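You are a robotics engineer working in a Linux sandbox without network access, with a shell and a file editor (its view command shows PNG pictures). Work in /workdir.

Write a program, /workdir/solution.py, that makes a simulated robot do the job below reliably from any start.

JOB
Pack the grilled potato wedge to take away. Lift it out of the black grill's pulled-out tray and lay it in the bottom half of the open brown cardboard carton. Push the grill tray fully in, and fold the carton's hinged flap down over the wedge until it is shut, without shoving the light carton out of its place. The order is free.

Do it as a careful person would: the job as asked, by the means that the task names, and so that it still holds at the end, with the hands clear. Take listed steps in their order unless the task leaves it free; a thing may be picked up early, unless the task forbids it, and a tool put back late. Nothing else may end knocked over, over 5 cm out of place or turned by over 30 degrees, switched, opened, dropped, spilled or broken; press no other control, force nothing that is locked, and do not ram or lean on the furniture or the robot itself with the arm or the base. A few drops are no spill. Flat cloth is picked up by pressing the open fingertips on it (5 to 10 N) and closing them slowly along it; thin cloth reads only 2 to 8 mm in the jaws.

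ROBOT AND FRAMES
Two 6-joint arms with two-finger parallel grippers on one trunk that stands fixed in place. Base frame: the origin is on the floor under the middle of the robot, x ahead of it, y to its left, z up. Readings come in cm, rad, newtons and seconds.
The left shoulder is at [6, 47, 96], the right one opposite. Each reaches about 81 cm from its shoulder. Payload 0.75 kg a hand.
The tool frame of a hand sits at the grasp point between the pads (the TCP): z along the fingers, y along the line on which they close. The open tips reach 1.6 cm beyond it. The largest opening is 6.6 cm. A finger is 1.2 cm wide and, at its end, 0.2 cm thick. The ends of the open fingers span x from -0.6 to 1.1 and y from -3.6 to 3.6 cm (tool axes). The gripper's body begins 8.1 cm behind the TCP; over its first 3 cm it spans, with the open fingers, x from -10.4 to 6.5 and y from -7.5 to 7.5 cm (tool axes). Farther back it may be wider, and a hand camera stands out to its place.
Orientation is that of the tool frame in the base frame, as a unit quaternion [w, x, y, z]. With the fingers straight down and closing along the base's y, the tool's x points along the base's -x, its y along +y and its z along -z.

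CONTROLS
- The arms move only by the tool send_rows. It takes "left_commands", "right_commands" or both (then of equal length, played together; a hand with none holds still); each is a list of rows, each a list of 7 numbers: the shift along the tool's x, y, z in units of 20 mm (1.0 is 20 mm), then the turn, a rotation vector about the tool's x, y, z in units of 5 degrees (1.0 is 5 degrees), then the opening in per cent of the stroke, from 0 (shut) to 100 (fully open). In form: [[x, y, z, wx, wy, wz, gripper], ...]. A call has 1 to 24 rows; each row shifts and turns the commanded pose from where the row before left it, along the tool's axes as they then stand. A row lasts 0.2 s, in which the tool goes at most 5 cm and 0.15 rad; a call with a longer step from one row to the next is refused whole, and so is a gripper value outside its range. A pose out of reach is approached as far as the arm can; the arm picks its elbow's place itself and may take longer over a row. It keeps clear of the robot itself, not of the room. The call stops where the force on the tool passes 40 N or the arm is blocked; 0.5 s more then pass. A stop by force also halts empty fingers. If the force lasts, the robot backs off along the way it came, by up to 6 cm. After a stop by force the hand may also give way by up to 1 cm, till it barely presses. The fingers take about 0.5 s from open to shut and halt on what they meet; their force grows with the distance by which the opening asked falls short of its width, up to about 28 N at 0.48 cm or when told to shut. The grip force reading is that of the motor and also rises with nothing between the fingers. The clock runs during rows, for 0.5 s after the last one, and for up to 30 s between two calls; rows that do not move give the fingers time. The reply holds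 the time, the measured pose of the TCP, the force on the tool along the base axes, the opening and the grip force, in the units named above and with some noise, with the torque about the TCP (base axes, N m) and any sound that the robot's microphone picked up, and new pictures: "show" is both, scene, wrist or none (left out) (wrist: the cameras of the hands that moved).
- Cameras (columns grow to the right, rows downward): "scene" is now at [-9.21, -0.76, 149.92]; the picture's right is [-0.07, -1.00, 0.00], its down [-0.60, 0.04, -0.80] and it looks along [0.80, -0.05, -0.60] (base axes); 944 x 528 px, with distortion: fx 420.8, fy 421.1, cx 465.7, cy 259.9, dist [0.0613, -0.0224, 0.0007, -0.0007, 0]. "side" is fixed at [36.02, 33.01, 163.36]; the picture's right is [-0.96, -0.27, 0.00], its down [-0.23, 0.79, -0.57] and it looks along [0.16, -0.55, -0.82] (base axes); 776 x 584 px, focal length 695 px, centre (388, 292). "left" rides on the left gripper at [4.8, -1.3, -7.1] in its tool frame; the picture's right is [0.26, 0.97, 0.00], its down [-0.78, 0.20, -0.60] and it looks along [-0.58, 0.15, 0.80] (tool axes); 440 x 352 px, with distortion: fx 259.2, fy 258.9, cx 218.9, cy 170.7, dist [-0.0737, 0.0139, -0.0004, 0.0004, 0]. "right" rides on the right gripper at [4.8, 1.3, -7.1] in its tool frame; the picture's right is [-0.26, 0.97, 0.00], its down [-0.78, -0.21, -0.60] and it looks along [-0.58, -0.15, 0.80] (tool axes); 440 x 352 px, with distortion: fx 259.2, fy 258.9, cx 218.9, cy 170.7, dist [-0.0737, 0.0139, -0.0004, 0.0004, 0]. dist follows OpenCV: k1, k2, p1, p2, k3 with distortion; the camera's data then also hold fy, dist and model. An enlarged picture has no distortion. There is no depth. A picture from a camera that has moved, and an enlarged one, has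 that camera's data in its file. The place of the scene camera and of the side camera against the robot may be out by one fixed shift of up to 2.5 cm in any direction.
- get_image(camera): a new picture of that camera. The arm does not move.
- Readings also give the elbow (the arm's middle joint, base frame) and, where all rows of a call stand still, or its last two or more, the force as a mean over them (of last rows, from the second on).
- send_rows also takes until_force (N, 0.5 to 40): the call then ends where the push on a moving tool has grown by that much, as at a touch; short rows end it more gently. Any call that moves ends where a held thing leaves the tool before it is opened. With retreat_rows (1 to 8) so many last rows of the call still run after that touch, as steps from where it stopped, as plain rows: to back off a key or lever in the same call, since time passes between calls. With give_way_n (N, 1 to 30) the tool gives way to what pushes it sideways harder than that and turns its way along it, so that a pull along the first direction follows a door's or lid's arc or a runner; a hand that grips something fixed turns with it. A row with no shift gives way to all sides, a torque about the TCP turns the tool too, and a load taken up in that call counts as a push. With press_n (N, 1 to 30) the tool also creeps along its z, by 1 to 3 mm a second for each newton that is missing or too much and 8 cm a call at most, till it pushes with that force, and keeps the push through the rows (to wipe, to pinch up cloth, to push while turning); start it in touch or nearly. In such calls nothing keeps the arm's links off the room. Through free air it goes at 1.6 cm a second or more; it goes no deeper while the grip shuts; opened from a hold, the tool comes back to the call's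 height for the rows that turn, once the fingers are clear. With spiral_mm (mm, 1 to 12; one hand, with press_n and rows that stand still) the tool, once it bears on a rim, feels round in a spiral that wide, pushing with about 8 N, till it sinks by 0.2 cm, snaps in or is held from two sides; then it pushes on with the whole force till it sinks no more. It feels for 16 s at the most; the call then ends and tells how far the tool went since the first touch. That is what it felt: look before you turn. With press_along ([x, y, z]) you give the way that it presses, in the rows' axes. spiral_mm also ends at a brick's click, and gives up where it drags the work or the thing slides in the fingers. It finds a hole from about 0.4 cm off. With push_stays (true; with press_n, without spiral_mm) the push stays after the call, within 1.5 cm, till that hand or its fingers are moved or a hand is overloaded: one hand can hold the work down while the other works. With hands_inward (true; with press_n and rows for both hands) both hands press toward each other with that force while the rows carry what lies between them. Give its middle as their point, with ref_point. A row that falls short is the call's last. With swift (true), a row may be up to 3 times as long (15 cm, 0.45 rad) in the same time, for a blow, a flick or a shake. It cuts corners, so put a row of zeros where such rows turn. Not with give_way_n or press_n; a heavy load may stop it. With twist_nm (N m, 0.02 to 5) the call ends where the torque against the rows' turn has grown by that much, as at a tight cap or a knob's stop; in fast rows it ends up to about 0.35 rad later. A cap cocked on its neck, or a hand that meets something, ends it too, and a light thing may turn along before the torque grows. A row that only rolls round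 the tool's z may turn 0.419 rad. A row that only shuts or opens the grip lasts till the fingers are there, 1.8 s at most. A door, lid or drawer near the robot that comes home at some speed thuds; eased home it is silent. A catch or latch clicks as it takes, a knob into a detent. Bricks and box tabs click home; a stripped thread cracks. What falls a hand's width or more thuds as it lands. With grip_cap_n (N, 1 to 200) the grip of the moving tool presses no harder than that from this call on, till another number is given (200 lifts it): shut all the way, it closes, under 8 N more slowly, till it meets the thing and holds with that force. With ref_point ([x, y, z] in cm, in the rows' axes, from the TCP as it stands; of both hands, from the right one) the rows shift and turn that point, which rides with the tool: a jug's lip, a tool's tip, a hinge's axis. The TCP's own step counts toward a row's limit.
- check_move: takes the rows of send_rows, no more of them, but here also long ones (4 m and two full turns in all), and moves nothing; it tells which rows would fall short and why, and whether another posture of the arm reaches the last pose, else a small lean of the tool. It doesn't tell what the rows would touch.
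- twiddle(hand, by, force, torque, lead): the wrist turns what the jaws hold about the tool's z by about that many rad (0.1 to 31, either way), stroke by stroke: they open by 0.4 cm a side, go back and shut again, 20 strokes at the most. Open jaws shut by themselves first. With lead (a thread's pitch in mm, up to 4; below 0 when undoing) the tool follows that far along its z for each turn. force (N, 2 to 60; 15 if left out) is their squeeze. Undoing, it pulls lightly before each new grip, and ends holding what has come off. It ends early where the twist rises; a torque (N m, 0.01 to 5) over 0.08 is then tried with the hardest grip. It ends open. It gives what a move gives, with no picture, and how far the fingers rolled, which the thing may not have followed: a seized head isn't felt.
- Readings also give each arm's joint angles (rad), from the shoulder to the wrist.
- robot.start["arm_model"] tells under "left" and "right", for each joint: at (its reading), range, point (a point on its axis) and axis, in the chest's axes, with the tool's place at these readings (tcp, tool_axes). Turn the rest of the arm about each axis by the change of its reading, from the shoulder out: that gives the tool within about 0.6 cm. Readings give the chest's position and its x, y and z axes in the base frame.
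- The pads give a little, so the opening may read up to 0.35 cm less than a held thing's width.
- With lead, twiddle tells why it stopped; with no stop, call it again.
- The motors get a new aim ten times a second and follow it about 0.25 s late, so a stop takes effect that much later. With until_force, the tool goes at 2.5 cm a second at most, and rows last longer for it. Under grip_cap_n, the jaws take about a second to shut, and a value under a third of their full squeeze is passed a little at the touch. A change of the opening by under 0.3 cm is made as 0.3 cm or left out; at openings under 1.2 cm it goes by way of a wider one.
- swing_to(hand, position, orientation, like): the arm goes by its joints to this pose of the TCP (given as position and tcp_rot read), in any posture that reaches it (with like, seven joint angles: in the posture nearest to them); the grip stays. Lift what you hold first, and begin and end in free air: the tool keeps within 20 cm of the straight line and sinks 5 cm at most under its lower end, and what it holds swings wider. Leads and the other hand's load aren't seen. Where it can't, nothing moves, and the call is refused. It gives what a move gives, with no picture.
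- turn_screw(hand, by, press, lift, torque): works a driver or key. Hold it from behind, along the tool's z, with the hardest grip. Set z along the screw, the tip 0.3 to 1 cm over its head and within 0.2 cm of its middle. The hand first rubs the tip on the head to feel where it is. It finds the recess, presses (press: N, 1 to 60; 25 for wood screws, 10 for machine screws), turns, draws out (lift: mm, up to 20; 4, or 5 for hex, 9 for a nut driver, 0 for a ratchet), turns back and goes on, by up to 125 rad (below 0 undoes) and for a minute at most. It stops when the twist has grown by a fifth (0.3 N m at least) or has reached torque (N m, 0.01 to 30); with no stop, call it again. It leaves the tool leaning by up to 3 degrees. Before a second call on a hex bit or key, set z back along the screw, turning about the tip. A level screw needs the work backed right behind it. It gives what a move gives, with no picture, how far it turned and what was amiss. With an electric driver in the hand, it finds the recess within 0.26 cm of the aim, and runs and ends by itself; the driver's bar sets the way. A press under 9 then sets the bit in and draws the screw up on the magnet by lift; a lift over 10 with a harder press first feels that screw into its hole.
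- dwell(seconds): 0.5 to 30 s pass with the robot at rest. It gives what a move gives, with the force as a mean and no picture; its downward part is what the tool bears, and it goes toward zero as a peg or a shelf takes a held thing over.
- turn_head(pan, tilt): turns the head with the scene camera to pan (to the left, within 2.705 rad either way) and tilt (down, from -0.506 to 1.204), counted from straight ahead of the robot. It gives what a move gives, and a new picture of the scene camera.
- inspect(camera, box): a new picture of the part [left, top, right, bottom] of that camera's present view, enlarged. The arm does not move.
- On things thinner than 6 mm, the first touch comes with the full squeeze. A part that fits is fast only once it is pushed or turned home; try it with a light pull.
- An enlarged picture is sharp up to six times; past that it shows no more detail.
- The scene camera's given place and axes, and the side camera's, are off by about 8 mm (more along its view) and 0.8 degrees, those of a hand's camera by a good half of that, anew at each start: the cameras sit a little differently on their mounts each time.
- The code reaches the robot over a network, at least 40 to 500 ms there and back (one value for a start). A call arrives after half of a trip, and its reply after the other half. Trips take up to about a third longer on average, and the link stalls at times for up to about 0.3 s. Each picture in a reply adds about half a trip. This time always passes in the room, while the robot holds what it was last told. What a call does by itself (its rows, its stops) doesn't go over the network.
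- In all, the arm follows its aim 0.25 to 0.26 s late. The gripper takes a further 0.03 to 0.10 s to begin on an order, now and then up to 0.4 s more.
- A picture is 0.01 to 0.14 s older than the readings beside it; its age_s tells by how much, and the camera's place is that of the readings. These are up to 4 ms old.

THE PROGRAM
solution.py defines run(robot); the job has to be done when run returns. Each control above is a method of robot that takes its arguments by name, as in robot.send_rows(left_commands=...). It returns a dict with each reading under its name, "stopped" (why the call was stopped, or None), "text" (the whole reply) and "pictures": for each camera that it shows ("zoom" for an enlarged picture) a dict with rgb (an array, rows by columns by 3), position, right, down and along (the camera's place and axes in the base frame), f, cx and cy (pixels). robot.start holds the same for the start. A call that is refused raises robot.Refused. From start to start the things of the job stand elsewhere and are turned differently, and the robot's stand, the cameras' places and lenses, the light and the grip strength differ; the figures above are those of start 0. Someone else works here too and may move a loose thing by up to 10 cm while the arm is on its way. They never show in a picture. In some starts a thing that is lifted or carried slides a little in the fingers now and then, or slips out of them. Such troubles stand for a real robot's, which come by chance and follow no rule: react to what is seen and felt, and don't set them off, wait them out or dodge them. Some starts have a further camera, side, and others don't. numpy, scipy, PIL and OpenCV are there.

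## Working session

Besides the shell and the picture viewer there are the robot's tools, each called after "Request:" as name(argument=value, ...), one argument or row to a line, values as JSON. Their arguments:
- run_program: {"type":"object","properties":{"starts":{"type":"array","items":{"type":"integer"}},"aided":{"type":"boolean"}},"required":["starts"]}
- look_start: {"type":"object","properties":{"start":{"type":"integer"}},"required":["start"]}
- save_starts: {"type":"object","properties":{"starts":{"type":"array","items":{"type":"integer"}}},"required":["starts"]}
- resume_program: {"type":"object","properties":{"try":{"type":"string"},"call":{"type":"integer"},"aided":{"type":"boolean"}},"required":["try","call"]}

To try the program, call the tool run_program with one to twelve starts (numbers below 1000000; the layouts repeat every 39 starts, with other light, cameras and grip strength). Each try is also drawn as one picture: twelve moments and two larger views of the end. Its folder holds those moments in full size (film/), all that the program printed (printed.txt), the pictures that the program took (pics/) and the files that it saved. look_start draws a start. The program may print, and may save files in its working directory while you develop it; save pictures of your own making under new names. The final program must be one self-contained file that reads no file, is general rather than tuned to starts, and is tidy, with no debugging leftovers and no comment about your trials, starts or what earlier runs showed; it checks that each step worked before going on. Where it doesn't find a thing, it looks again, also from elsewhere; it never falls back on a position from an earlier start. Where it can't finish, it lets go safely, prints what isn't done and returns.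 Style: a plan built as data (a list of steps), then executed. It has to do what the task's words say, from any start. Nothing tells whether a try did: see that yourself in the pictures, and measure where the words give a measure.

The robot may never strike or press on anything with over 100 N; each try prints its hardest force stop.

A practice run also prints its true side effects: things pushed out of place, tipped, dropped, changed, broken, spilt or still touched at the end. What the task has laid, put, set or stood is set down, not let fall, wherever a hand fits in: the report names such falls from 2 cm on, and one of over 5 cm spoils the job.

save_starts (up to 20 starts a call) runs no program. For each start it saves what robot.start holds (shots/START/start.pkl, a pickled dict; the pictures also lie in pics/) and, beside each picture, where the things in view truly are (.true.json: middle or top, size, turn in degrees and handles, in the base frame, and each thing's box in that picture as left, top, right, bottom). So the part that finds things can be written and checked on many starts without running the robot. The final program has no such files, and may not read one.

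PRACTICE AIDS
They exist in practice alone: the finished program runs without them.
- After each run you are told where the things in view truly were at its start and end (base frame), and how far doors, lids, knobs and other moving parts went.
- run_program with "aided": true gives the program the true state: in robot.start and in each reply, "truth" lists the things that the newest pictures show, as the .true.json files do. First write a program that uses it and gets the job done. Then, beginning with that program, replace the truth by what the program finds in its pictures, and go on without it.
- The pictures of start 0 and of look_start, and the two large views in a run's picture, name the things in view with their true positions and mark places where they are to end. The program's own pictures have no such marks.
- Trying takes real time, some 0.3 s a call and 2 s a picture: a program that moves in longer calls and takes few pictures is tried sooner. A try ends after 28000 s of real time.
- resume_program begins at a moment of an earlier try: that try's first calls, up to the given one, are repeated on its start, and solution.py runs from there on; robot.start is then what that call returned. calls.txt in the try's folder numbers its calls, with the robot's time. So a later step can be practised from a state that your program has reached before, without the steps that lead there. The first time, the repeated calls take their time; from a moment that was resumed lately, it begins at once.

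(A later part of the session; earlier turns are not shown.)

View /workdir/runs/050_start93/film.png

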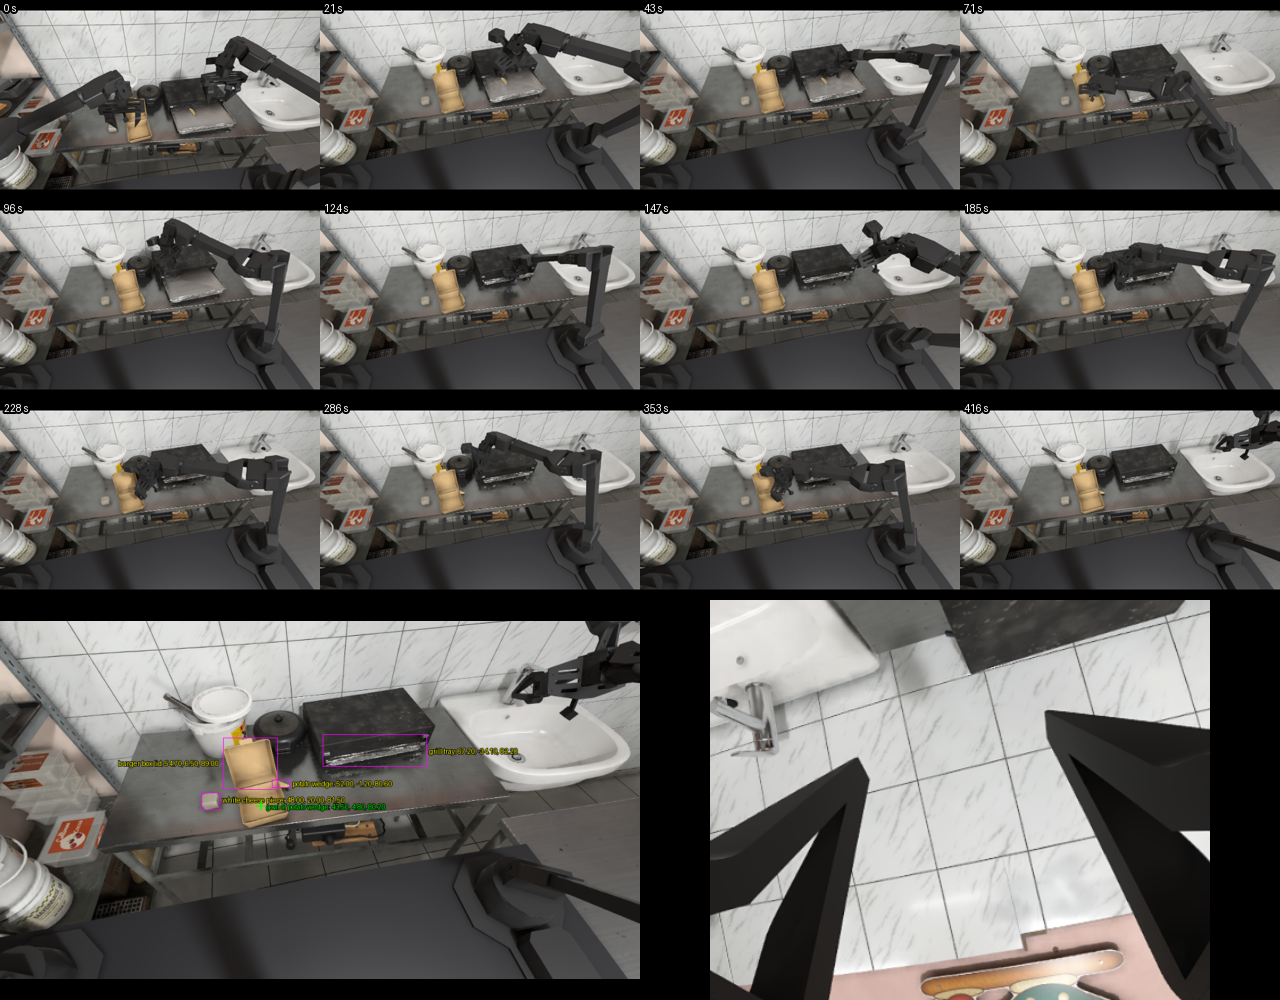

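```bash
cd /workdir; grep -n "wedge.centre" runs/050_start93/log.txt | sed 's/F \[.*wedge/wedge/' | cut -c1-160; echo; grep -n -E "Wedge\(|PRINT|plan_sweep|plan_catch" runs/050_start93/log.txt | cut -c1-200 | sed -n 12,50p; ls runs/050_start93/pics | grep png | tr '\n' ' '; cat dev/mont.py
```

```text
1:  #0 start wedge.centre=[54.8, -31.2, 82.7] floor.top=[43.5, 4.6, 80.2] floor.yaw=-81.0 x lid.now=110.2  tray.now=17.0
86:  #47 59.0 r n6 [ 54.21 -31.23  84.27] wedge.centre=[54.7, -30.9, 82.7]
87:  #48 61.7 r n10 [ 53.08 -31.42  85.81] wedge.centre=[53.5, -31.0, 84.3]  tray.now=16.99
97:  #51 66.3 r n3 [ 53.04 -31.38  86.93] wedge.centre=[53.5, -31.0, 85.4]
98:  #52 70.6 r n17 [43.99  4.02 87.45] wedge.centre=[46.2, -2.2, 80.6] floor.top=[43.5, 4.7, 80.2] x lid.now=110.3
279:  #165 214.4 r n21 [50.11 -6.19 82.58] wedge.centre=[52.0, -1.2, 80.6]

248:> wedge_in Wedge([44.18 -2.71 80.6 ], -2.93, 7.86) [0.0s]
249:> plan_sweep (Move([38.34 -4.41 82.34  1.73  0.23  0.8 ], [-0.2  -0.71  0.68], 0.41, 10.57), [[ 0.    0.    0.  ]
254:> plan_sweep (Move([39.72 -3.24 81.97 -1.41 -0.71  0.04], [ 0.66 -0.04  0.75], inf, inf), [[ 0.    0.    0.  ]
287:> wedge_in Wedge([49.56 -1.74 80.6 ], -2.32, 6.00) [0.0s]
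309:PRINT find the wedge and make room round it: its check failed
317:> wedge_in Wedge([48.32 -2.22 80.6 ], 0.76, 3.78) [0.0s]
339:> plan_catch (Move([47.52 -4.28 82.49  1.16  0.21  0.87], [-0.19 -0.76  0.63], 0.170, 5.06), Hold(0.88, 0.150, -1.50)) [0.5s]
344:> seen_again Wedge([49.18 -2.65 80.6 ], -2.24, 6.53) [0.0s]
346:PRINT find the wedge and make room round it: the wedge lies otherwise than it first seemed
374:> wedge_in Wedge([49.31 -1.4  80.6 ], 0.85, 6.44) [0.0s]
375:> plan_sweep (Move([49.4  -5.92 81.97  0.15 -0.05 -0.71], [0.04 0.65 0.75], inf, inf), [[-0.    0.    0.  ]
380:> plan_sweep (Move([49.4  -5.92 81.97  0.15 -0.05 -0.71], [0.04 0.65 0.75], inf, inf), [[-0.    0.    0.  ]
385:PRINT find the wedge and make room round it: there is no room for the fingers between the wedge and the carton
393:> wedge_in Wedge([49.3 -1.4 80.6], 0.86, 6.46) [0.0s]
412:> plan_catch (Move([47.95 -4.02 82.31  1.26  0.27  0.84], [-0.24 -0.73  0.64], 0.27, 5.97), Hold(0.88, -0.000, -2.25)) [0.4s]
418:> seen_again Wedge([49.18 -2.64 80.6 ], -2.24, 6.43) [0.0s]
420:PRINT find the wedge and make room round it: the wedge lies otherwise than it first seemed
449:> wedge_in Wedge([49.44 -1.43 80.6 ], 0.90, 6.62) [0.0s]
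450:> plan_sweep (Move([49.4  -5.97 81.97  0.15 -0.05 -0.71], [0.04 0.65 0.75], inf, inf), [[-0.    0.    0.  ]
455:> plan_sweep (Move([49.4  -5.97 81.97  0.15 -0.05 -0.71], [0.04 0.65 0.75], inf, inf), [[-0.    0.    0.  ]
460:PRINT find the wedge and make room round it: there is no room for the fingers between the wedge and the carton
468:> wedge_in Wedge([49.47 -1.4  80.6 ], 0.90, 6.66) [0.0s]
487:> plan_catch (Move([47.9  -3.8  82.31  1.3   0.23  0.85], [-0.2  -0.74  0.64], 0.35, 5.86), Hold(0.88, -0.000, -2.25)) [0.4s]
492:> seen_again Wedge([49.22 -2.58 80.6 ], -2.24, 6.53) [0.0s]
494:PRINT find the wedge and make room round it: the wedge lies otherwise than it first seemed
523:> wedge_in Wedge([49.44 -1.45 80.6 ], 0.90, 6.53) [0.0s]
524:> plan_sweep (Move([49.4  -5.99 81.97  0.15 -0.05 -0.71], [0.04 0.65 0.75], inf, inf), [[-0.    0.    0.  ]
529:> plan_sweep (Move([49.4  -5.99 81.97  0.15 -0.05 -0.71], [0.04 0.65 0.75], inf, inf), [[-0.    0.    0.  ]
534:PRINT find the wedge and make room round it: there is no room for the fingers between the wedge and the carton
542:> wedge_in Wedge([49.44 -1.43 80.6 ], 0.91, 6.58) [0.0s]
561:> plan_catch (Move([47.89 -3.85 82.31  1.31  0.23  0.85], [-0.2  -0.74  0.64], 0.32, 5.63), Hold(0.88, -0.000, -2.25)) [0.4s]
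566:> seen_again Wedge([49.31 -2.5  80.6 ], -2.25, 6.54) [0.0s]
568:PRINT find the wedge and make room round it: the wedge lies otherwise than it first seemed
596:> wedge_in Wedge([49.45 -1.45 80.6 ], 0.90, 6.59) [0.0s]
597:> plan_sweep (Move([49.4  -5.99 81.97  0.15 -0.05 -0.71], [0.04 0.65 0.75], inf, inf), [[-0.    0.    0.  ]
602:> plan_sweep (Move([49.4  -5.99 81.97  0.15 -0.05 -0.71], [0.04 0.65 0.75], inf, inf), [[-0.    0.    0.  ]
607:PRINT find the wedge and make room round it: there is no room for the fingers between the wedge and the carton
615:> wedge_in Wedge([49.47 -1.42 80.6 ], 0.90, 6.65) [0.0s]
635:> plan_catch (Move([47.9  -3.82 82.31  1.3   0.24  0.85], [-0.21 -0.74  0.64], 0.34, 5.77), Hold(0.88, -0.000, -2.25)) [0.4s]
000_left.png 000_right.png 000_scene.png 000_side.png 003_right.png 007_left.png 008_scene.png 009_zoom.png 010_scene.png 011_zoom.png 019_zoom.png 020_right.png 022_zoom.png 023_right.png 024_zoom.png 025_zoom.png 032_right.png 038_right.png 041_right.png 059_zoom.png 064_zoom.png 065_right.png 066_zoom.png 067_zoom.png 068_zoom.png 074_right.png 078_right.png 082_right.png 083_zoom.png 086_right.png 087_zoom.png 093_right.png 133_right.png 134_zoom.png 135_zoom.png 136_zoom.png 143_right.png 146_right.png 148_right.png 153_right.png 155_zoom.png 156_right.png 157_zoom.png 158_zoom.png 159_zoom.png 164_right.png 167_right.png 169_right.png 195_zoom.png 196_right.png 197_zoom.png 198_zoom.png 199_zoom.png 203_right.png 206_right.png 207_zoom.png 208_right.png 210_zoom.png 211_zoom.png 212_zoom.png 217_right.png 220_right.png 225_right.png 227_zoom.png 228_right.png 229_zoom.png 230_zoom.png 231_zoom.png 234_right.png 236_right.png 240_right.png 241_zoom.png 242_right.png 243_zoom.png 244_zoom.png 245_zoom.png 247_right.png 250_right.png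 256_right.png 258_zoom.png 259_right.png 260_zoom.png 261_zoom.png 262_zoom.png 265_right.png 268_right.png 272_right.png 273_zoom.png 274_right.png 275_zoom.png 276_zoom.png 277_zoom.png 279_right.png 282_right.png 287_right.png 289_zoom.png 290_right.png 291_zoom.png 292_zoom.png 293_zoom.png 296_right.png 299_right.png 302_right.png 304_zoom.png 305_right.png 306_zoom.png 307_zoom.png 308_zoom.png 310_right.png 313_right.png 317_right.png 319_zoom.png 320_right.png 322_zoom.png 323_zoom.png 324_zoom.png 327_right.png 330_right.png 332_right.png 333_zoom.png 334_right.png 335_zoom.png 336_zoom.png 337_zoom.png 340_right.png 344_right.png 348_right.png 350_zoom.png 351_right.png 352_zoom.png 353_zoom.png 354_zoom.png 357_right.png 361_right.png 364_right.png 365_zoom.png 366_right.png 367_zoom.png 368_zoom.png 369_zoom.png 373_right.png 376_right.png 381_right.png 383_zoom.png 384_right.png 385_zoom.png 386_zoom.png 387_zoom.png 392_right.png 394_right.png 396_right.png import sys
from PIL import Image, ImageDraw
def mont(files,out,cols,w,labels=None):
    ims=[Image.open(f).convert('RGB') if isinstance(f,str) else f for f in files]
    h=int(w*ims[0].height/ims[0].width)
    rows=(len(ims)+cols-1)//cols
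    M=Image.new('RGB',(cols*w,rows*h))
    for i,im in enumerate(ims):
        im=im.resize((w,h),Image.LANCZOS)
        ImageDraw.Draw(im).text((3,3),labels[i] if labels else str(files[i])[-40:],fill=(255,255,0))
        M.paste(im,((i%cols)*w,(i//cols)*h))
    M.save(out)
if __name__=='__main__':
    mont(sys.argv[4:],sys.argv[1],int(sys.argv[2]),int(sys.argv[3]))
```

```bash
cd /workdir; cat src/b_vision.py
```

```text
# ------------------------------------------------------------------------------------------ vision

TAN, FAINT_TAN = 0.24, 0.19
HIGHLIGHT = 165


class Picture:
    """A picture without distortion or colour cast, with its camera.

    Tan tells how yellow a pixel is for its brightness, and allows for colours paling in highlights.
    """

    def __init__(self, data):
        rgb = data["rgb"]
        self.focal = data["f"]
        self.centre = np.array([data["cx"], data["cy"]]) - 0.5
        self.origin = np.array(data["position"], float)
        self.axes = np.array([data["right"], data["down"], data["along"]], float).T
        if data.get("dist") is not None:
            ideal = np.array([[self.focal, 0, self.centre[0]], [0, self.focal, self.centre[1]], [0, 0, 1]])
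            lens = ideal.copy()
            lens[1, 1] = data["fy"]
            rgb = cv2.undistort(rgb, lens, np.array(data["dist"], float), None, ideal)
        self.rgb = rgb
        samples = rgb[::3, ::3].reshape(-1, 3).astype(np.float32)
        samples = samples[(samples.max(1) < 245) & (samples.min(1) > 25)]
        cast = np.log(samples / samples[:, 1:2])
        grey = cast[np.abs(cast[:, 0] - cast[:, 2]) < 0.3]
        gain = np.exp(-np.median(grey, axis=0)) if len(grey) else np.ones(3, np.float32)
        image = cv2.GaussianBlur(rgb * gain, (0, 0), 0.7)
        self.light = image[..., :2].mean(2)
        self.yellow = self.light - image[..., 2]
        self.tan = self.yellow / (np.minimum(self.light, HIGHLIGHT) + 20)
        self.hidden = np.zeros(rgb.shape[:2], bool)

    def project(self, points):
        local = (points - self.origin) @ self.axes
        return self.centre + self.focal * local[..., :2] / np.maximum(local[..., 2:], 0.5)

    def cast(self, pixels, height):
        """Where the rays through these pixels meet a level plane."""
        flat = (np.asarray(pixels, float) - self.centre) / self.focal
        rays = np.concatenate([flat, np.ones_like(flat[..., :1])], -1) @ self.axes.T
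        return self.origin + rays * (height - self.origin[2]) / np.minimum(rays[..., 2:], -1e-3)

    def scale(self, point):
        """Pixels to a cm at this point."""
        return self.focal / ((point - self.origin) @ self.axes[:, 2])

    def cover(self, hulls):
        mask = np.zeros(self.hidden.shape, np.uint8)
        for hull in hulls:
            cv2.fillConvexPoly(mask, cv2.convexHull(self.project(hull).round().astype(np.int32)), 1)
        return mask > 0

    def hide(self, hulls):
        """Marks the grey pixels that parts of the robot may account for."""
        self.hidden |= self.cover(hulls) & grown(self.tan < 0.12, 3)


def grown(mask, by):
    return cv2.dilate(np.uint8(mask), np.ones((2 * int(by) + 1,) * 2, np.uint8)) > 0


def sample(image, pixels, outside=np.nan):
    return map_coordinates(image, [pixels[..., 1], pixels[..., 0]], order=1, cval=outside)


def climb(score, start, reaches, count):
    """Maximises a score of many candidates at once on ever finer grids round the best so far."""
    best = np.array(start, float)
    for stage, reach in enumerate(reaches):
        grid = best + choices(*[np.linspace(-r, r, count if r else 1) for r in reach]).T
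        values = score(grid, stage)
        best = grid[values.argmax()]
    return best, values.max()


def finger_offset(picture, half_opening):
    """How far a hand camera sits from its stated place, from the outline of the open fingers.

    The picture's camera is given in the tool frame. Returns the offset and a quality from 0 to 1.
    """
    outline = np.array([[-1.47, 0.38, -2.5], [-0.3, 0, 1.6], [0.9, 0, 1.6], [0.9, 0.2, 1.6], [1.56, 1.65, -1.5]])
    edges = [(side, (outline[[i, i + 1]] + half_opening * Y) * [1, side, 1], count)
             for side in (1, -1) for i, count in ((0, 20), (1, 8), (3, 16))]
    shade = np.log(picture.light + 15)
    blurred = [cv2.GaussianBlur(shade, (0, 0), blur) for blur in (3, 3, 1, 1)]

    def contrast(offsets, stage):
        steps = []
        for side, ends, count in edges:
            start, end = np.moveaxis(picture.project(ends - offsets[:, None]), 1, 0)
            pixels = start[:, None] + np.linspace(0.05, 0.95, count)[:, None] * (end - start)[:, None]
            outward = side * (end - start)[:, None, ::-1] * [1, -1] / length(end - start)[:, None, None]
            reach = outward * (3 if stage < 2 else 1.2)
            steps.append(sample(blurred[stage], pixels + reach) - sample(blurred[stage], pixels - reach))
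        return np.tanh(np.nan_to_num(np.concatenate(steps, 1)) / 0.3).mean(1)

    return climb(contrast, np.zeros(3), [[reach] * 3 for reach in (1.5, 0.4, 0.2, 0.06)], 11)


def silhouette(pixel_sets, spacing=4):
    """Points on the outer outline of overlapping convex shapes: two corners, a share and a normal each."""
    orders = [cv2.convexHull(np.float32(pixels), returnPoints=False)[:, 0] for pixels in pixel_sets]
    rings = [np.float32(pixels[order]) for pixels, order in zip(pixel_sets, orders)]
    found, first = [], 0
    for pixels, order, ring in zip(pixel_sets, orders, rings):
        for i, j in zip(order, np.roll(order, -1)):
            edge = pixels[j] - pixels[i]
            count = min(round(length(edge) / spacing), 150)
            normal = edge[::-1] * [1, -1] / max(length(edge), 1e-9)
            normal *= np.sign(normal @ (pixels[i] - pixels.mean(0)))
            for share in (np.arange(count) + 0.5) / max(count, 1):
                point = tuple(map(float, pixels[i] + share * edge))
                if all(cv2.pointPolygonTest(other, point, True) < -2 for other in rings if other is not ring):
                    found.append((first + i, first + j, share, *normal))
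        first += len(pixels)
    found = np.array(found).reshape(-1, 5)
    return found[:, 0].astype(int), found[:, 1].astype(int), found[:, 2:3], found[:, 3:]


def tan_edges(picture, pixels, normals, reach):
    """The edge of something tan that lies nearest along each normal, and a weight for it."""
    steps = np.arange(-reach - 3, reach + 3.01, 0.5)
    lines = pixels[:, None] + steps[:, None] * normals[:, None]
    tan, yellow, steps = sample(picture.tan, lines), sample(picture.yellow, lines), steps[6:-6]
    drop = np.nan_to_num(yellow[:, 4:-8] - yellow[:, 8:-4])
    inside, outside = np.nan_to_num(tan[:, :-12]), np.nan_to_num(tan[:, 12:], nan=9)
    visible = sample(np.float32(picture.hidden), lines[:, 6:-6], 1) < 0.5
    merit = drop * ((inside > TAN) & (outside < inside + 0.03) & visible)
    merit *= np.clip((inside - outside) / 0.12, 0.05, 1) * np.exp(-0.7 * (steps / reach) ** 2)
    rows, best = np.arange(len(pixels)), merit.argmax(1)
    near = np.clip(best[:, None] + np.arange(-3, 4), 0, len(steps) - 1)
    peak = np.maximum(drop[rows[:, None], near] - 0.5 * drop[rows, best][:, None], 0) + 1e-9
    shift = (peak * steps[near]).sum(1) / peak.sum(1)
    strength = merit[rows, best]
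    return pixels + shift[:, None] * normals, np.clip(strength / 15, 0, 1) * (strength > 3)


@dataclass(frozen=True)
class CartonFit:
    """The carton as a picture shows it; twist is the error in the camera's turn."""
    carton: Carton
    twist: np.ndarray
    matched: float
    overlap: float

    @property
    def good(self):
        return self.matched > 0.4 and self.overlap > 0.8

    @property
    def merit(self):
        return self.matched + 2 * self.overlap


def twisted_hulls(carton, twist, pivot):
    return [pivot + (hull - pivot) @ turn(twist) for hull in carton.hulls()]


def fit_carton(picture, prior, start, spread, pivot):
    """Aligns the carton's outline with the picture.

    Start and spread hold eight numbers: the change in place, yaw and flap, and the camera's twist.
    """
    def corners(change):
        return [picture.project(hull) for hull in twisted_hulls(prior.adjusted(change), change[5:], pivot)]

    change, spread = np.array(start, float), np.array(spread, float)
    weights = np.zeros(1)
    for reach in (18, 12, 7, 4, 2.5, 2):
        i, j, share, normals = silhouette(corners(change))
        if len(share) < 20:
            break

        def outline(change):
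            pixels = np.concatenate(corners(change))
            return pixels[i] * (1 - share) + pixels[j] * share

        edges, weights = tan_edges(picture, outline(change), normals, reach)
        change = least_squares(
            lambda change: np.r_[((outline(change) - edges) * normals).sum(1) * weights, 1.5 * change / spread],
            change, loss="soft_l1", f_scale=max(0.5, reach / 6), x_scale=spread, max_nfev=8).x
    carton = prior.adjusted(change)
    model = picture.cover(twisted_hulls(carton, change[5:], pivot))
    tan = picture.tan > np.where(model, FAINT_TAN, TAN)
    visible = grown(model, np.clip(1.5 * picture.scale(carton.base), 1, 60)) & ~picture.hidden
    overlap = (model & tan & visible).sum() / max(((model | tan) & visible).sum(), 1)
    return CartonFit(carton, change[5:], np.mean(weights > 0.3), overlap)


def slide_to_match(picture, hull_sets, shrink=4):
    """For each shape: how well it covers the tan pixels at its best place, and the shift to there."""
    evidence = np.float32(np.where(picture.tan > TAN, 1, np.where(picture.hidden, 0, -1)))
    evidence = cv2.resize(evidence, None, fx=1 / shrink, fy=1 / shrink, interpolation=cv2.INTER_AREA)
    border = max(evidence.shape) // 3
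    evidence = np.pad(evidence, border, constant_values=-0.1)
    results = []
    for hulls in hull_sets:
        shape = cv2.resize(np.float32(picture.cover(hulls)), None, fx=1 / shrink, fy=1 / shrink,
                           interpolation=cv2.INTER_AREA)
        _, merit, _, corner = cv2.minMaxLoc(cv2.matchTemplate(evidence, shape, cv2.TM_CCORR))
        results.append((merit, (np.array(corner) - border) * shrink))
    return results


def search_carton(picture, base, flaps, height_spread):
    """The best fit of a carton that is turned any way and stands near base."""
    guesses = [Carton(base, yaw, flap) for yaw in np.radians(np.arange(0, 360, 10)) for flap in flaps]
    matches = slide_to_match(picture, [guess.hulls() for guess in guesses])
    fits, tried = [], []
    for k in np.argsort([-merit for merit, _ in matches]):
        guess = guesses[k]
        if any(abs(wrap(guess.yaw - other.yaw)) < 0.3 and abs(guess.flap - other.flap) < 0.3 for other in tried):
            continue
        tried.append(guess)
        middle = guess.middle
        moved = picture.cast(picture.project(middle) + matches[k][1], middle[2]) - middle
        spread = [3, 3, height_spread, 0.3, 0.3, 1e-4, 1e-4, 1e-4]
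        fits.append(fit_carton(picture, replace(guess, base=base + moved), np.zeros(8), spread, picture.origin))
        if len(fits) == 4:
            break
    return max(fits, key=lambda fit: fit.merit)


def sight_carton(picture, carton, tcp, place_spread):
    """Fits a known carton in a hand's picture, to learn the error in the hand's place and turn."""
    spins = [picture.axes[:, 2] * angle for angle in np.linspace(-0.2, 0.2, 7)]
    matches = slide_to_match(picture, [twisted_hulls(carton, spin, tcp) for spin in spins], shrink=2)
    fits = []
    for k in np.argsort([-merit for merit, _ in matches])[:2]:
        shift = matches[k][1] / picture.scale(carton.middle)
        start = np.r_[picture.axes[:, :2] @ shift, 0, 0, spins[k]]
        fits.append(fit_carton(picture, carton, start, [place_spread] * 3 + [1e-4, 1e-4] + [0.08] * 3, tcp))
    return max(fits, key=lambda fit: fit.merit)


def patches(mask):
    """The connected patches of a mask, the largest first."""
    count, labels, stats, _ = cv2.connectedComponentsWithStats(np.uint8(mask))
    order = 1 + np.argsort(-stats[1:count, cv2.CC_STAT_AREA])
    return [labels == k for k in order[:12] if stats[k, cv2.CC_STAT_AREA] >= 15]


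def pixels_of(patch):
    return np.argwhere(patch)[:, ::-1]


def grill_probes(reach):
    """Points on the grill in pairs, the first of which looks lighter, with a weight for each pair."""
    wide, deep, top = Grill.HALF_WIDTH, Grill.DEPTH, Grill.HEIGHT
    pairs = []
    for left in np.linspace(-0.9, 0.9, 14) * wide:
        pairs.append(([deep + reach, left, top], [deep - reach, left, top], 0.5))
        pairs += [([0.1, left, top], [0.1 + side * 2 * reach, left, top], 0.7) for side in (1, -1)]
    for inward in np.linspace(0.05, 0.95, 10) * deep:
        pairs.append(([inward, -wide - reach, top], [inward, -wide + reach, top], 1))
    for side, shift, beside in itertools.product((1, -1), (-0.7, 0.7), (Z * (0.8 + reach), Y * (0.6 + reach))):
        runner = np.array(Grill.RUNNER) * [1, side, 1] + shift * Y
        pairs.append((runner, runner + beside * [1, np.sign(shift), 1], 2))
    lighter, darker, weights = (np.array(column, float) for column in zip(*pairs))
    return lighter, darker, weights / weights.sum()


def locate_grill(picture, table, near=None):
    """The grill as a dark slab with two light runner ends, and a quality from 0 to 1."""
    shade = np.log(picture.light + 10)

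    def placed(points, options):
        feet = np.c_[options[:, :2], np.full(len(options), table)]
        return picture.project(feet[:, None] + points @ about(Z, -options[:, 2]))

    if near is None:
        options = choices(np.arange(30, 80, 1.5), np.arange(-60, 60, 1.5), np.arange(-0.45, 0.46, 0.075)).T
        lighter, darker, _ = grill_probes(1.5)
        edge = (lighter[:, 0] > Grill.DEPTH) | (lighter[:, 1] < -Grill.HALF_WIDTH)
        slab = choices(np.linspace(2, Grill.DEPTH - 2, 4), np.linspace(-17, 17, 6), [Grill.HEIGHT]).T
        soft = cv2.GaussianBlur(shade, (0, 0), 2)
        merit = np.concatenate([
            np.minimum(sample(soft, placed(lighter[edge], part), 0) - sample(soft, placed(darker[edge], part), 9),
                       0.7).mean(1) - 3 * sample(soft, placed(slab, part), 9).std(1)
            for part in np.array_split(options, 16)])
        start = options[merit.argmax()]
    else:
        start = np.r_[near.front[:2], near.yaw]
    scale = picture.scale(np.r_[start[:2], table])
    stages = [(grill_probes(reach), cv2.GaussianBlur(shade, (0, 0), reach * scale / 2)) for reach in (1, 0.5, 0.3)]

    def contrast(options, stage):
        (lighter, darker, weights), image = stages[stage]
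        step = sample(image, placed(lighter, options)) - sample(image, placed(darker, options))
        return np.tanh(np.nan_to_num(step) / 0.3) @ weights

    (x, y, yaw), quality = climb(contrast, start, [(3, 3, 0.12), (0.9, 0.9, 0.035), (0.4, 0.4, 0.015)], 11)
    return Grill(np.array([x, y, table]), yaw), quality


def tray_travel(picture, grill):
    """How far the tray is out, from the glints on its front rim, and how clearly they stand out."""
    travels = np.arange(-2.5, 21, 0.1)
    travel, left = choices(travels, np.linspace(-15, 15, 61))
    points = grill.front + np.c_[-travel - Grill.TRAY_LIP, left, 0 * left + Grill.TRAY_RIM] @ grill.axes.T
    pixels = picture.project(points)
    strip = sample(np.log(picture.light + 10), pixels).reshape(len(travels), -1)
    clear = sample(np.float32(picture.hidden | (picture.tan > TAN)), pixels, 1).reshape(strip.shape) < 0.5
    ripple = np.nan_to_num(np.abs(strip[2:] - strip[:-2])) * clear[1:-1]
    profile = np.convolve(ripple.sum(1) / np.maximum(clear[1:-1].sum(1), 20), np.hanning(31) / 15, "same")
    return travels[1 + profile.argmax()], profile.max()


def measure_wedge(picture, patch, support):
    """The wedge that this patch shows if it lies on this support, else None.

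    What lies off the axis of the patch's thick part is a reflection in the tray's wall.
    """
    weights = cv2.distanceTransform(np.uint8(patch), cv2.DIST_L2, 5)[patch].astype(float) ** 4
    points = picture.cast(pixels_of(patch), support + Wedge.HALF_HEIGHT)[:, :2]
    _, directions = np.linalg.eigh(np.cov(points.T, aweights=weights))
    near = np.abs((points - np.average(points, 0, weights)) @ directions[:, 0]) < 1.4
    if near.mean() < 0.65:
        return None
    points = points[near]
    _, directions = np.linalg.eigh(np.cov(points.T))
    low, high = np.percentile(points @ directions, [0.5, 99.5], axis=0)
    width, span = high - low
    if not (3 < span < 8.6 and width > 0.9 and span > 1.4 * width):
        return None
    middle = directions @ [points.mean(0) @ directions[:, 0], (low[1] + high[1]) / 2]
    yaw = bearing(directions[:, 1])
    along, across = ((points - middle) @ about(Z, yaw)[:2, :2]).T
    return Wedge(np.r_[middle, support], wrap(yaw + np.pi * (np.polyfit(along, across, 2)[0] > 0)), span)


def blueness(picture, blur, mix):
    """A measure of hue that is lower for the wedge than for card; mix allows for the hue of shadows."""
    blurred = cv2.GaussianBlur(np.float32(picture.rgb), (0, 0), blur)
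    red, green, blue = np.moveaxis(np.log(blurred + 4), -1, 0)
    return blue - green - mix * (green - red)


def wedge_coloured(picture, carton, grill):
    """The tan pixels apart from the carton and, outside the tray, from its reflection in the worktop."""
    outline, hue = picture.cover(carton.hulls()), blueness(picture, 1.5, 0.9)
    card = hue[outline & (picture.tan > TAN)]
    mirrored = hue > (np.median(card) - 0.02 if len(card) > 500 else np.inf)
    tray = choices((-grill.out - Grill.TRAY_LIP, 0), (-Grill.TRAY_HALF, Grill.TRAY_HALF), (0, Grill.TRAY_RIM)).T
    mirrored &= ~picture.cover([grill.front + tray @ grill.axes.T])
    return (picture.tan > 0.21) & ~mirrored & ~grown(outline, np.clip(0.6 * picture.scale(carton.middle), 1, 20))


def loose_wedges(picture, carton, grill):
    """What may be the wedge, in the tray or on the worktop; the likeliest first."""
    table, floor, found = grill.front[2], grill.front[2] + Grill.TRAY_FLOOR, []
    for patch in patches(wedge_coloured(picture, carton, grill)):
        yellow, around = np.median(picture.yellow[patch]), picture.yellow[grown(patch, 5) & ~grown(patch, 2)]
        if not 0.25 < np.median(picture.tan[patch]) < 0.45 or np.mean(around > 0.55 * yellow) > 0.35:
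            continue
        in_tray = grill.in_tray(picture.cast(pixels_of(patch).mean(0), floor + Wedge.HALF_HEIGHT))
        wedge = measure_wedge(picture, patch, floor if in_tray else table)
        if wedge and (in_tray or yellow > 26 and grill.local(wedge.foot)[0] < 3):
            found.append((yellow * (1.5 if in_tray else 1), wedge))
    return [wedge for _, wedge in sorted(found, key=lambda entry: -entry[0])]


def floor_mark(picture, carton):
    """How clearly something of the wedge's shape is less blue than the carton's floor on both its sides.

    A shadow shifts the hue as well, and so vanishes for one of the mixes.
    """
    x, y, yaw = choices(*[np.arange(-4.5, 4.6, 0.3)] * 2, np.arange(16) * np.pi / 16)
    spines = np.c_[x, y, 0 * x + Wedge.HALF_HEIGHT][:, None] + np.linspace(-2, 2, 5)[:, None] * heading(yaw)[:, None]
    inside = np.abs(spines[..., :2]).max((1, 2)) < Carton.FLOOR - 0.5
    flanks = np.multiply.outer([-1.7, 0, 1.7], heading(yaw[inside] + np.pi / 2)[:, None])
    pixels = picture.project(carton.base + (spines[inside] + flanks) @ carton.axes.T)
    blur = 0.2 * picture.scale(carton.base)
    tints = np.array([sample(blueness(picture, blur, mix), pixels) for mix in (0.5, 0.9, 1.3)])
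    contrast = np.nan_to_num(tints[:, ::2] - tints[:, 1:2]).min((0, 1))
    return np.sort(contrast, 1)[:, 1].max()
```

```bash
cd /workdir; sed -n '216,250p;340,395p' runs/050_start93/log.txt | cut -c1-170; cd runs/050_start93/pics; python3 /workdir/dev/mont.py /workdir/dev/m1.png 3 440 148_right.png 153_right.png 156_right.png 206_right.png 225_right.png 228_right.png 240_right.png 242_right.png 256_right.png
```

```text
  #130 168.3 r n1 [48.3  -9.76 90.01] F [-23. -10.  -0.] w 6.6 0.0  
! seen_again Setback('the wedge is no longer where it was seen')
! approach Setback('the wedge is no longer where it was seen')
PRINT find the wedge and make room round it: the wedge is no longer where it was seen
  #131 170.2 r n6 [48.52 -9.72 97.69] F [ -2.  -1. -10.] w 6.6 0.0  
== make_room
  #132 inspect
> stays 0.96 0.9 0.02
> carton_stays True [0.2s]
  #133 171.4 r n1 [48.52 -9.71 97.76] F [-1. -0. -8.] w 6.6 0.1  
  #134 inspect
  #135 inspect
> wedge_in None [0.0s]
> wedge_in None [0.0s]
> wedge_in None [0.0s]
  #136 inspect
> stays 0.96 0.9 0.01
> carton_stays True [0.2s]
> plan_view [34.62 -1.54 93.84  0.96  0.17  0.25] [0.0s]
  #137 174.8 r n9 [42.91 -5.24 95.61] F [21. 18.  1.] w 6.6 0.0  
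  #138 177.2 r n9 [37.34 -0.2  93.73] F [ -7. -12.  -0.] w 6.6 0.1  
  #139 178.0 r n1 [37.44 -0.21 93.68] F [-12. -18.  -4.] w 6.6 0.1  
  #140 178.8 r n1 [37.45 -0.23 93.67] F [-14. -20.  -4.] w 6.6 0.1  
> floor_mark 0.004 [0.1s]
> plan_view [32.36 -3.73 97.73  0.96  0.17  0.25] [0.0s]
  #141 180.3 r n3 [35.49 -2.53 97.02] F [14. 18.  1.] w 6.6 0.0  
  #142 181.1 r n1 [35.13 -2.51 97.17] F [ 1. -1. -9.] w 6.6 0.0  
  #143 181.8 r n1 [35.13 -2.48 97.26] F [-0.  0. -8.] w 6.6 0.1  
> floor_mark 0.008 [0.1s]
> plan_view [ 36.74 -12.15  98.55   1.09   0.14   0.27] [0.0s]
  #144 183.7 r n5 [ 39.47 -10.89  98.16] F [14. 16.  2.] w 6.6 0.1  
  #145 184.5 r n1 [ 39.48 -10.92  98.14] F [14. 16.  2.] w 6.6 0.0  
> wedge_in Wedge([44.18 -2.71 80.6 ], -2.93, 7.86) [0.0s]
> plan_sweep (Move([38.34 -4.41 82.34  1.73  0.23  0.8 ], [-0.2  -0.71  0.68], 0.41, 10.57), [[ 0.    0.    0.  ]
 [ 2.96  0.47  0.  ]
  #192 238.9 r n2 [35.35 -2.34 97.55] F [ 8. 14. -0.] w 6.6 0.0  
  #193 241.4 r n9 [ 47.92 -11.56  89.02] F [-16.  -8.   4.] w 6.6 0.1  
  #194 242.2 r n1 [ 48.03 -11.66  88.76] F [ 4. -0.  4.] w 6.6 0.1  
  #195 243.0 r n1 [ 47.95 -11.69  88.64] F [3. 2. 5.] w 6.6 0.0  
> seen_again Wedge([49.18 -2.65 80.6 ], -2.24, 6.53) [0.0s]
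! approach Setback('the wedge lies otherwise than it first seemed')
PRINT find the wedge and make room round it: the wedge lies otherwise than it first seemed
  #196 244.9 r n6 [ 48.   -11.59  96.16] F [ -2.   2. -10.] w 6.6 0.1  
== make_room
  #197 inspect
> stays 0.96 0.91 0.16
> carton_stays True [0.2s]
  #198 246.1 r n1 [ 48.01 -11.64  96.21] F [ -1.   1. -10.] w 6.6 0.1  
  #199 inspect
  #200 inspect
> wedge_in None [0.0s]
> wedge_in None [0.0s]
> wedge_in None [0.0s]
  #201 inspect
> stays 0.96 0.91 0.01
> carton_stays True [0.2s]
> plan_view [34.63 -1.45 93.84  0.96  0.17  0.25] [0.0s]
  #202 249.3 r n8 [37.66 -0.24 93.89] F [-13. -18.  -4.] w 6.6 0.0  
  #203 250.2 r n1 [37.55 -0.12 93.61] F [-13. -19.  -4.] w 6.6 0.0  
  #204 251.0 r n1 [37.5  -0.09 93.61] F [-11. -18.  -4.] w 6.6 0.1  
> floor_mark 0.006 [0.1s]
> plan_view [32.37 -3.63 97.73  0.96  0.17  0.25] [0.0s]
  #205 252.6 r n3 [35.34 -2.34 97.2 ] F [13. 19. -0.] w 6.6 0.0  
  #206 253.4 r n1 [35.24 -2.44 97.16] F [11. 15. -2.] w 6.6 0.1  
> floor_mark 0.010 [0.1s]
> plan_view [ 40.45 -11.35  98.55   1.05   0.15   0.26] [0.0s]
  #207 255.3 r n6 [ 43.39 -10.07  98.41] F [-16. -14.  -7.] w 6.6 0.1  
  #208 256.1 r n1 [ 43.41 -10.23  98.04] F [16. 16.  4.] w 6.6 0.1  
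  #209 256.9 r n1 [ 43.41 -10.25  98.04] F [15. 15.  3.] w 6.6 0.1  
> wedge_in Wedge([49.31 -1.4  80.6 ], 0.85, 6.44) [0.0s]
> plan_sweep (Move([49.4  -5.92 81.97  0.15 -0.05 -0.71], [0.04 0.65 0.75], inf, inf), [[-0.    0.    0.  ]
 [-0.44  2.97  0.  ]
 [-0.88  5.94  0.  ]
 [-1.24  8.41  0.  ]
 [-1.61 10.88  0.  ]]) [0.1s]
> plan_sweep (Move([49.4  -5.92 81.97  0.15 -0.05 -0.71], [0.04 0.65 0.75], inf, inf), [[-0.    0.    0.  ]
 [-0.44  2.97  0.  ]
 [-0.88  5.94  0.  ]
 [-1.24  8.41  0.  ]
 [-1.61 10.88  0.  ]]) [0.1s]
PRINT find the wedge and make room round it: there is no room for the fingers between the wedge and the carton
== make_room
  #210 inspect
> stays 0.96 0.91 0.0
> carton_stays True [0.2s]
  #211 258.3 r n1 [ 43.4  -10.27  98.04] F [14. 14.  2.] w 6.6 0.1  
  #212 inspect
  #213 inspect
> wedge_in Wedge([49.3 -1.4 80.6], 0.86, 6.46) [0.0s]
> wedge_in None [0.0s]
> wedge_in None [0.0s]
```

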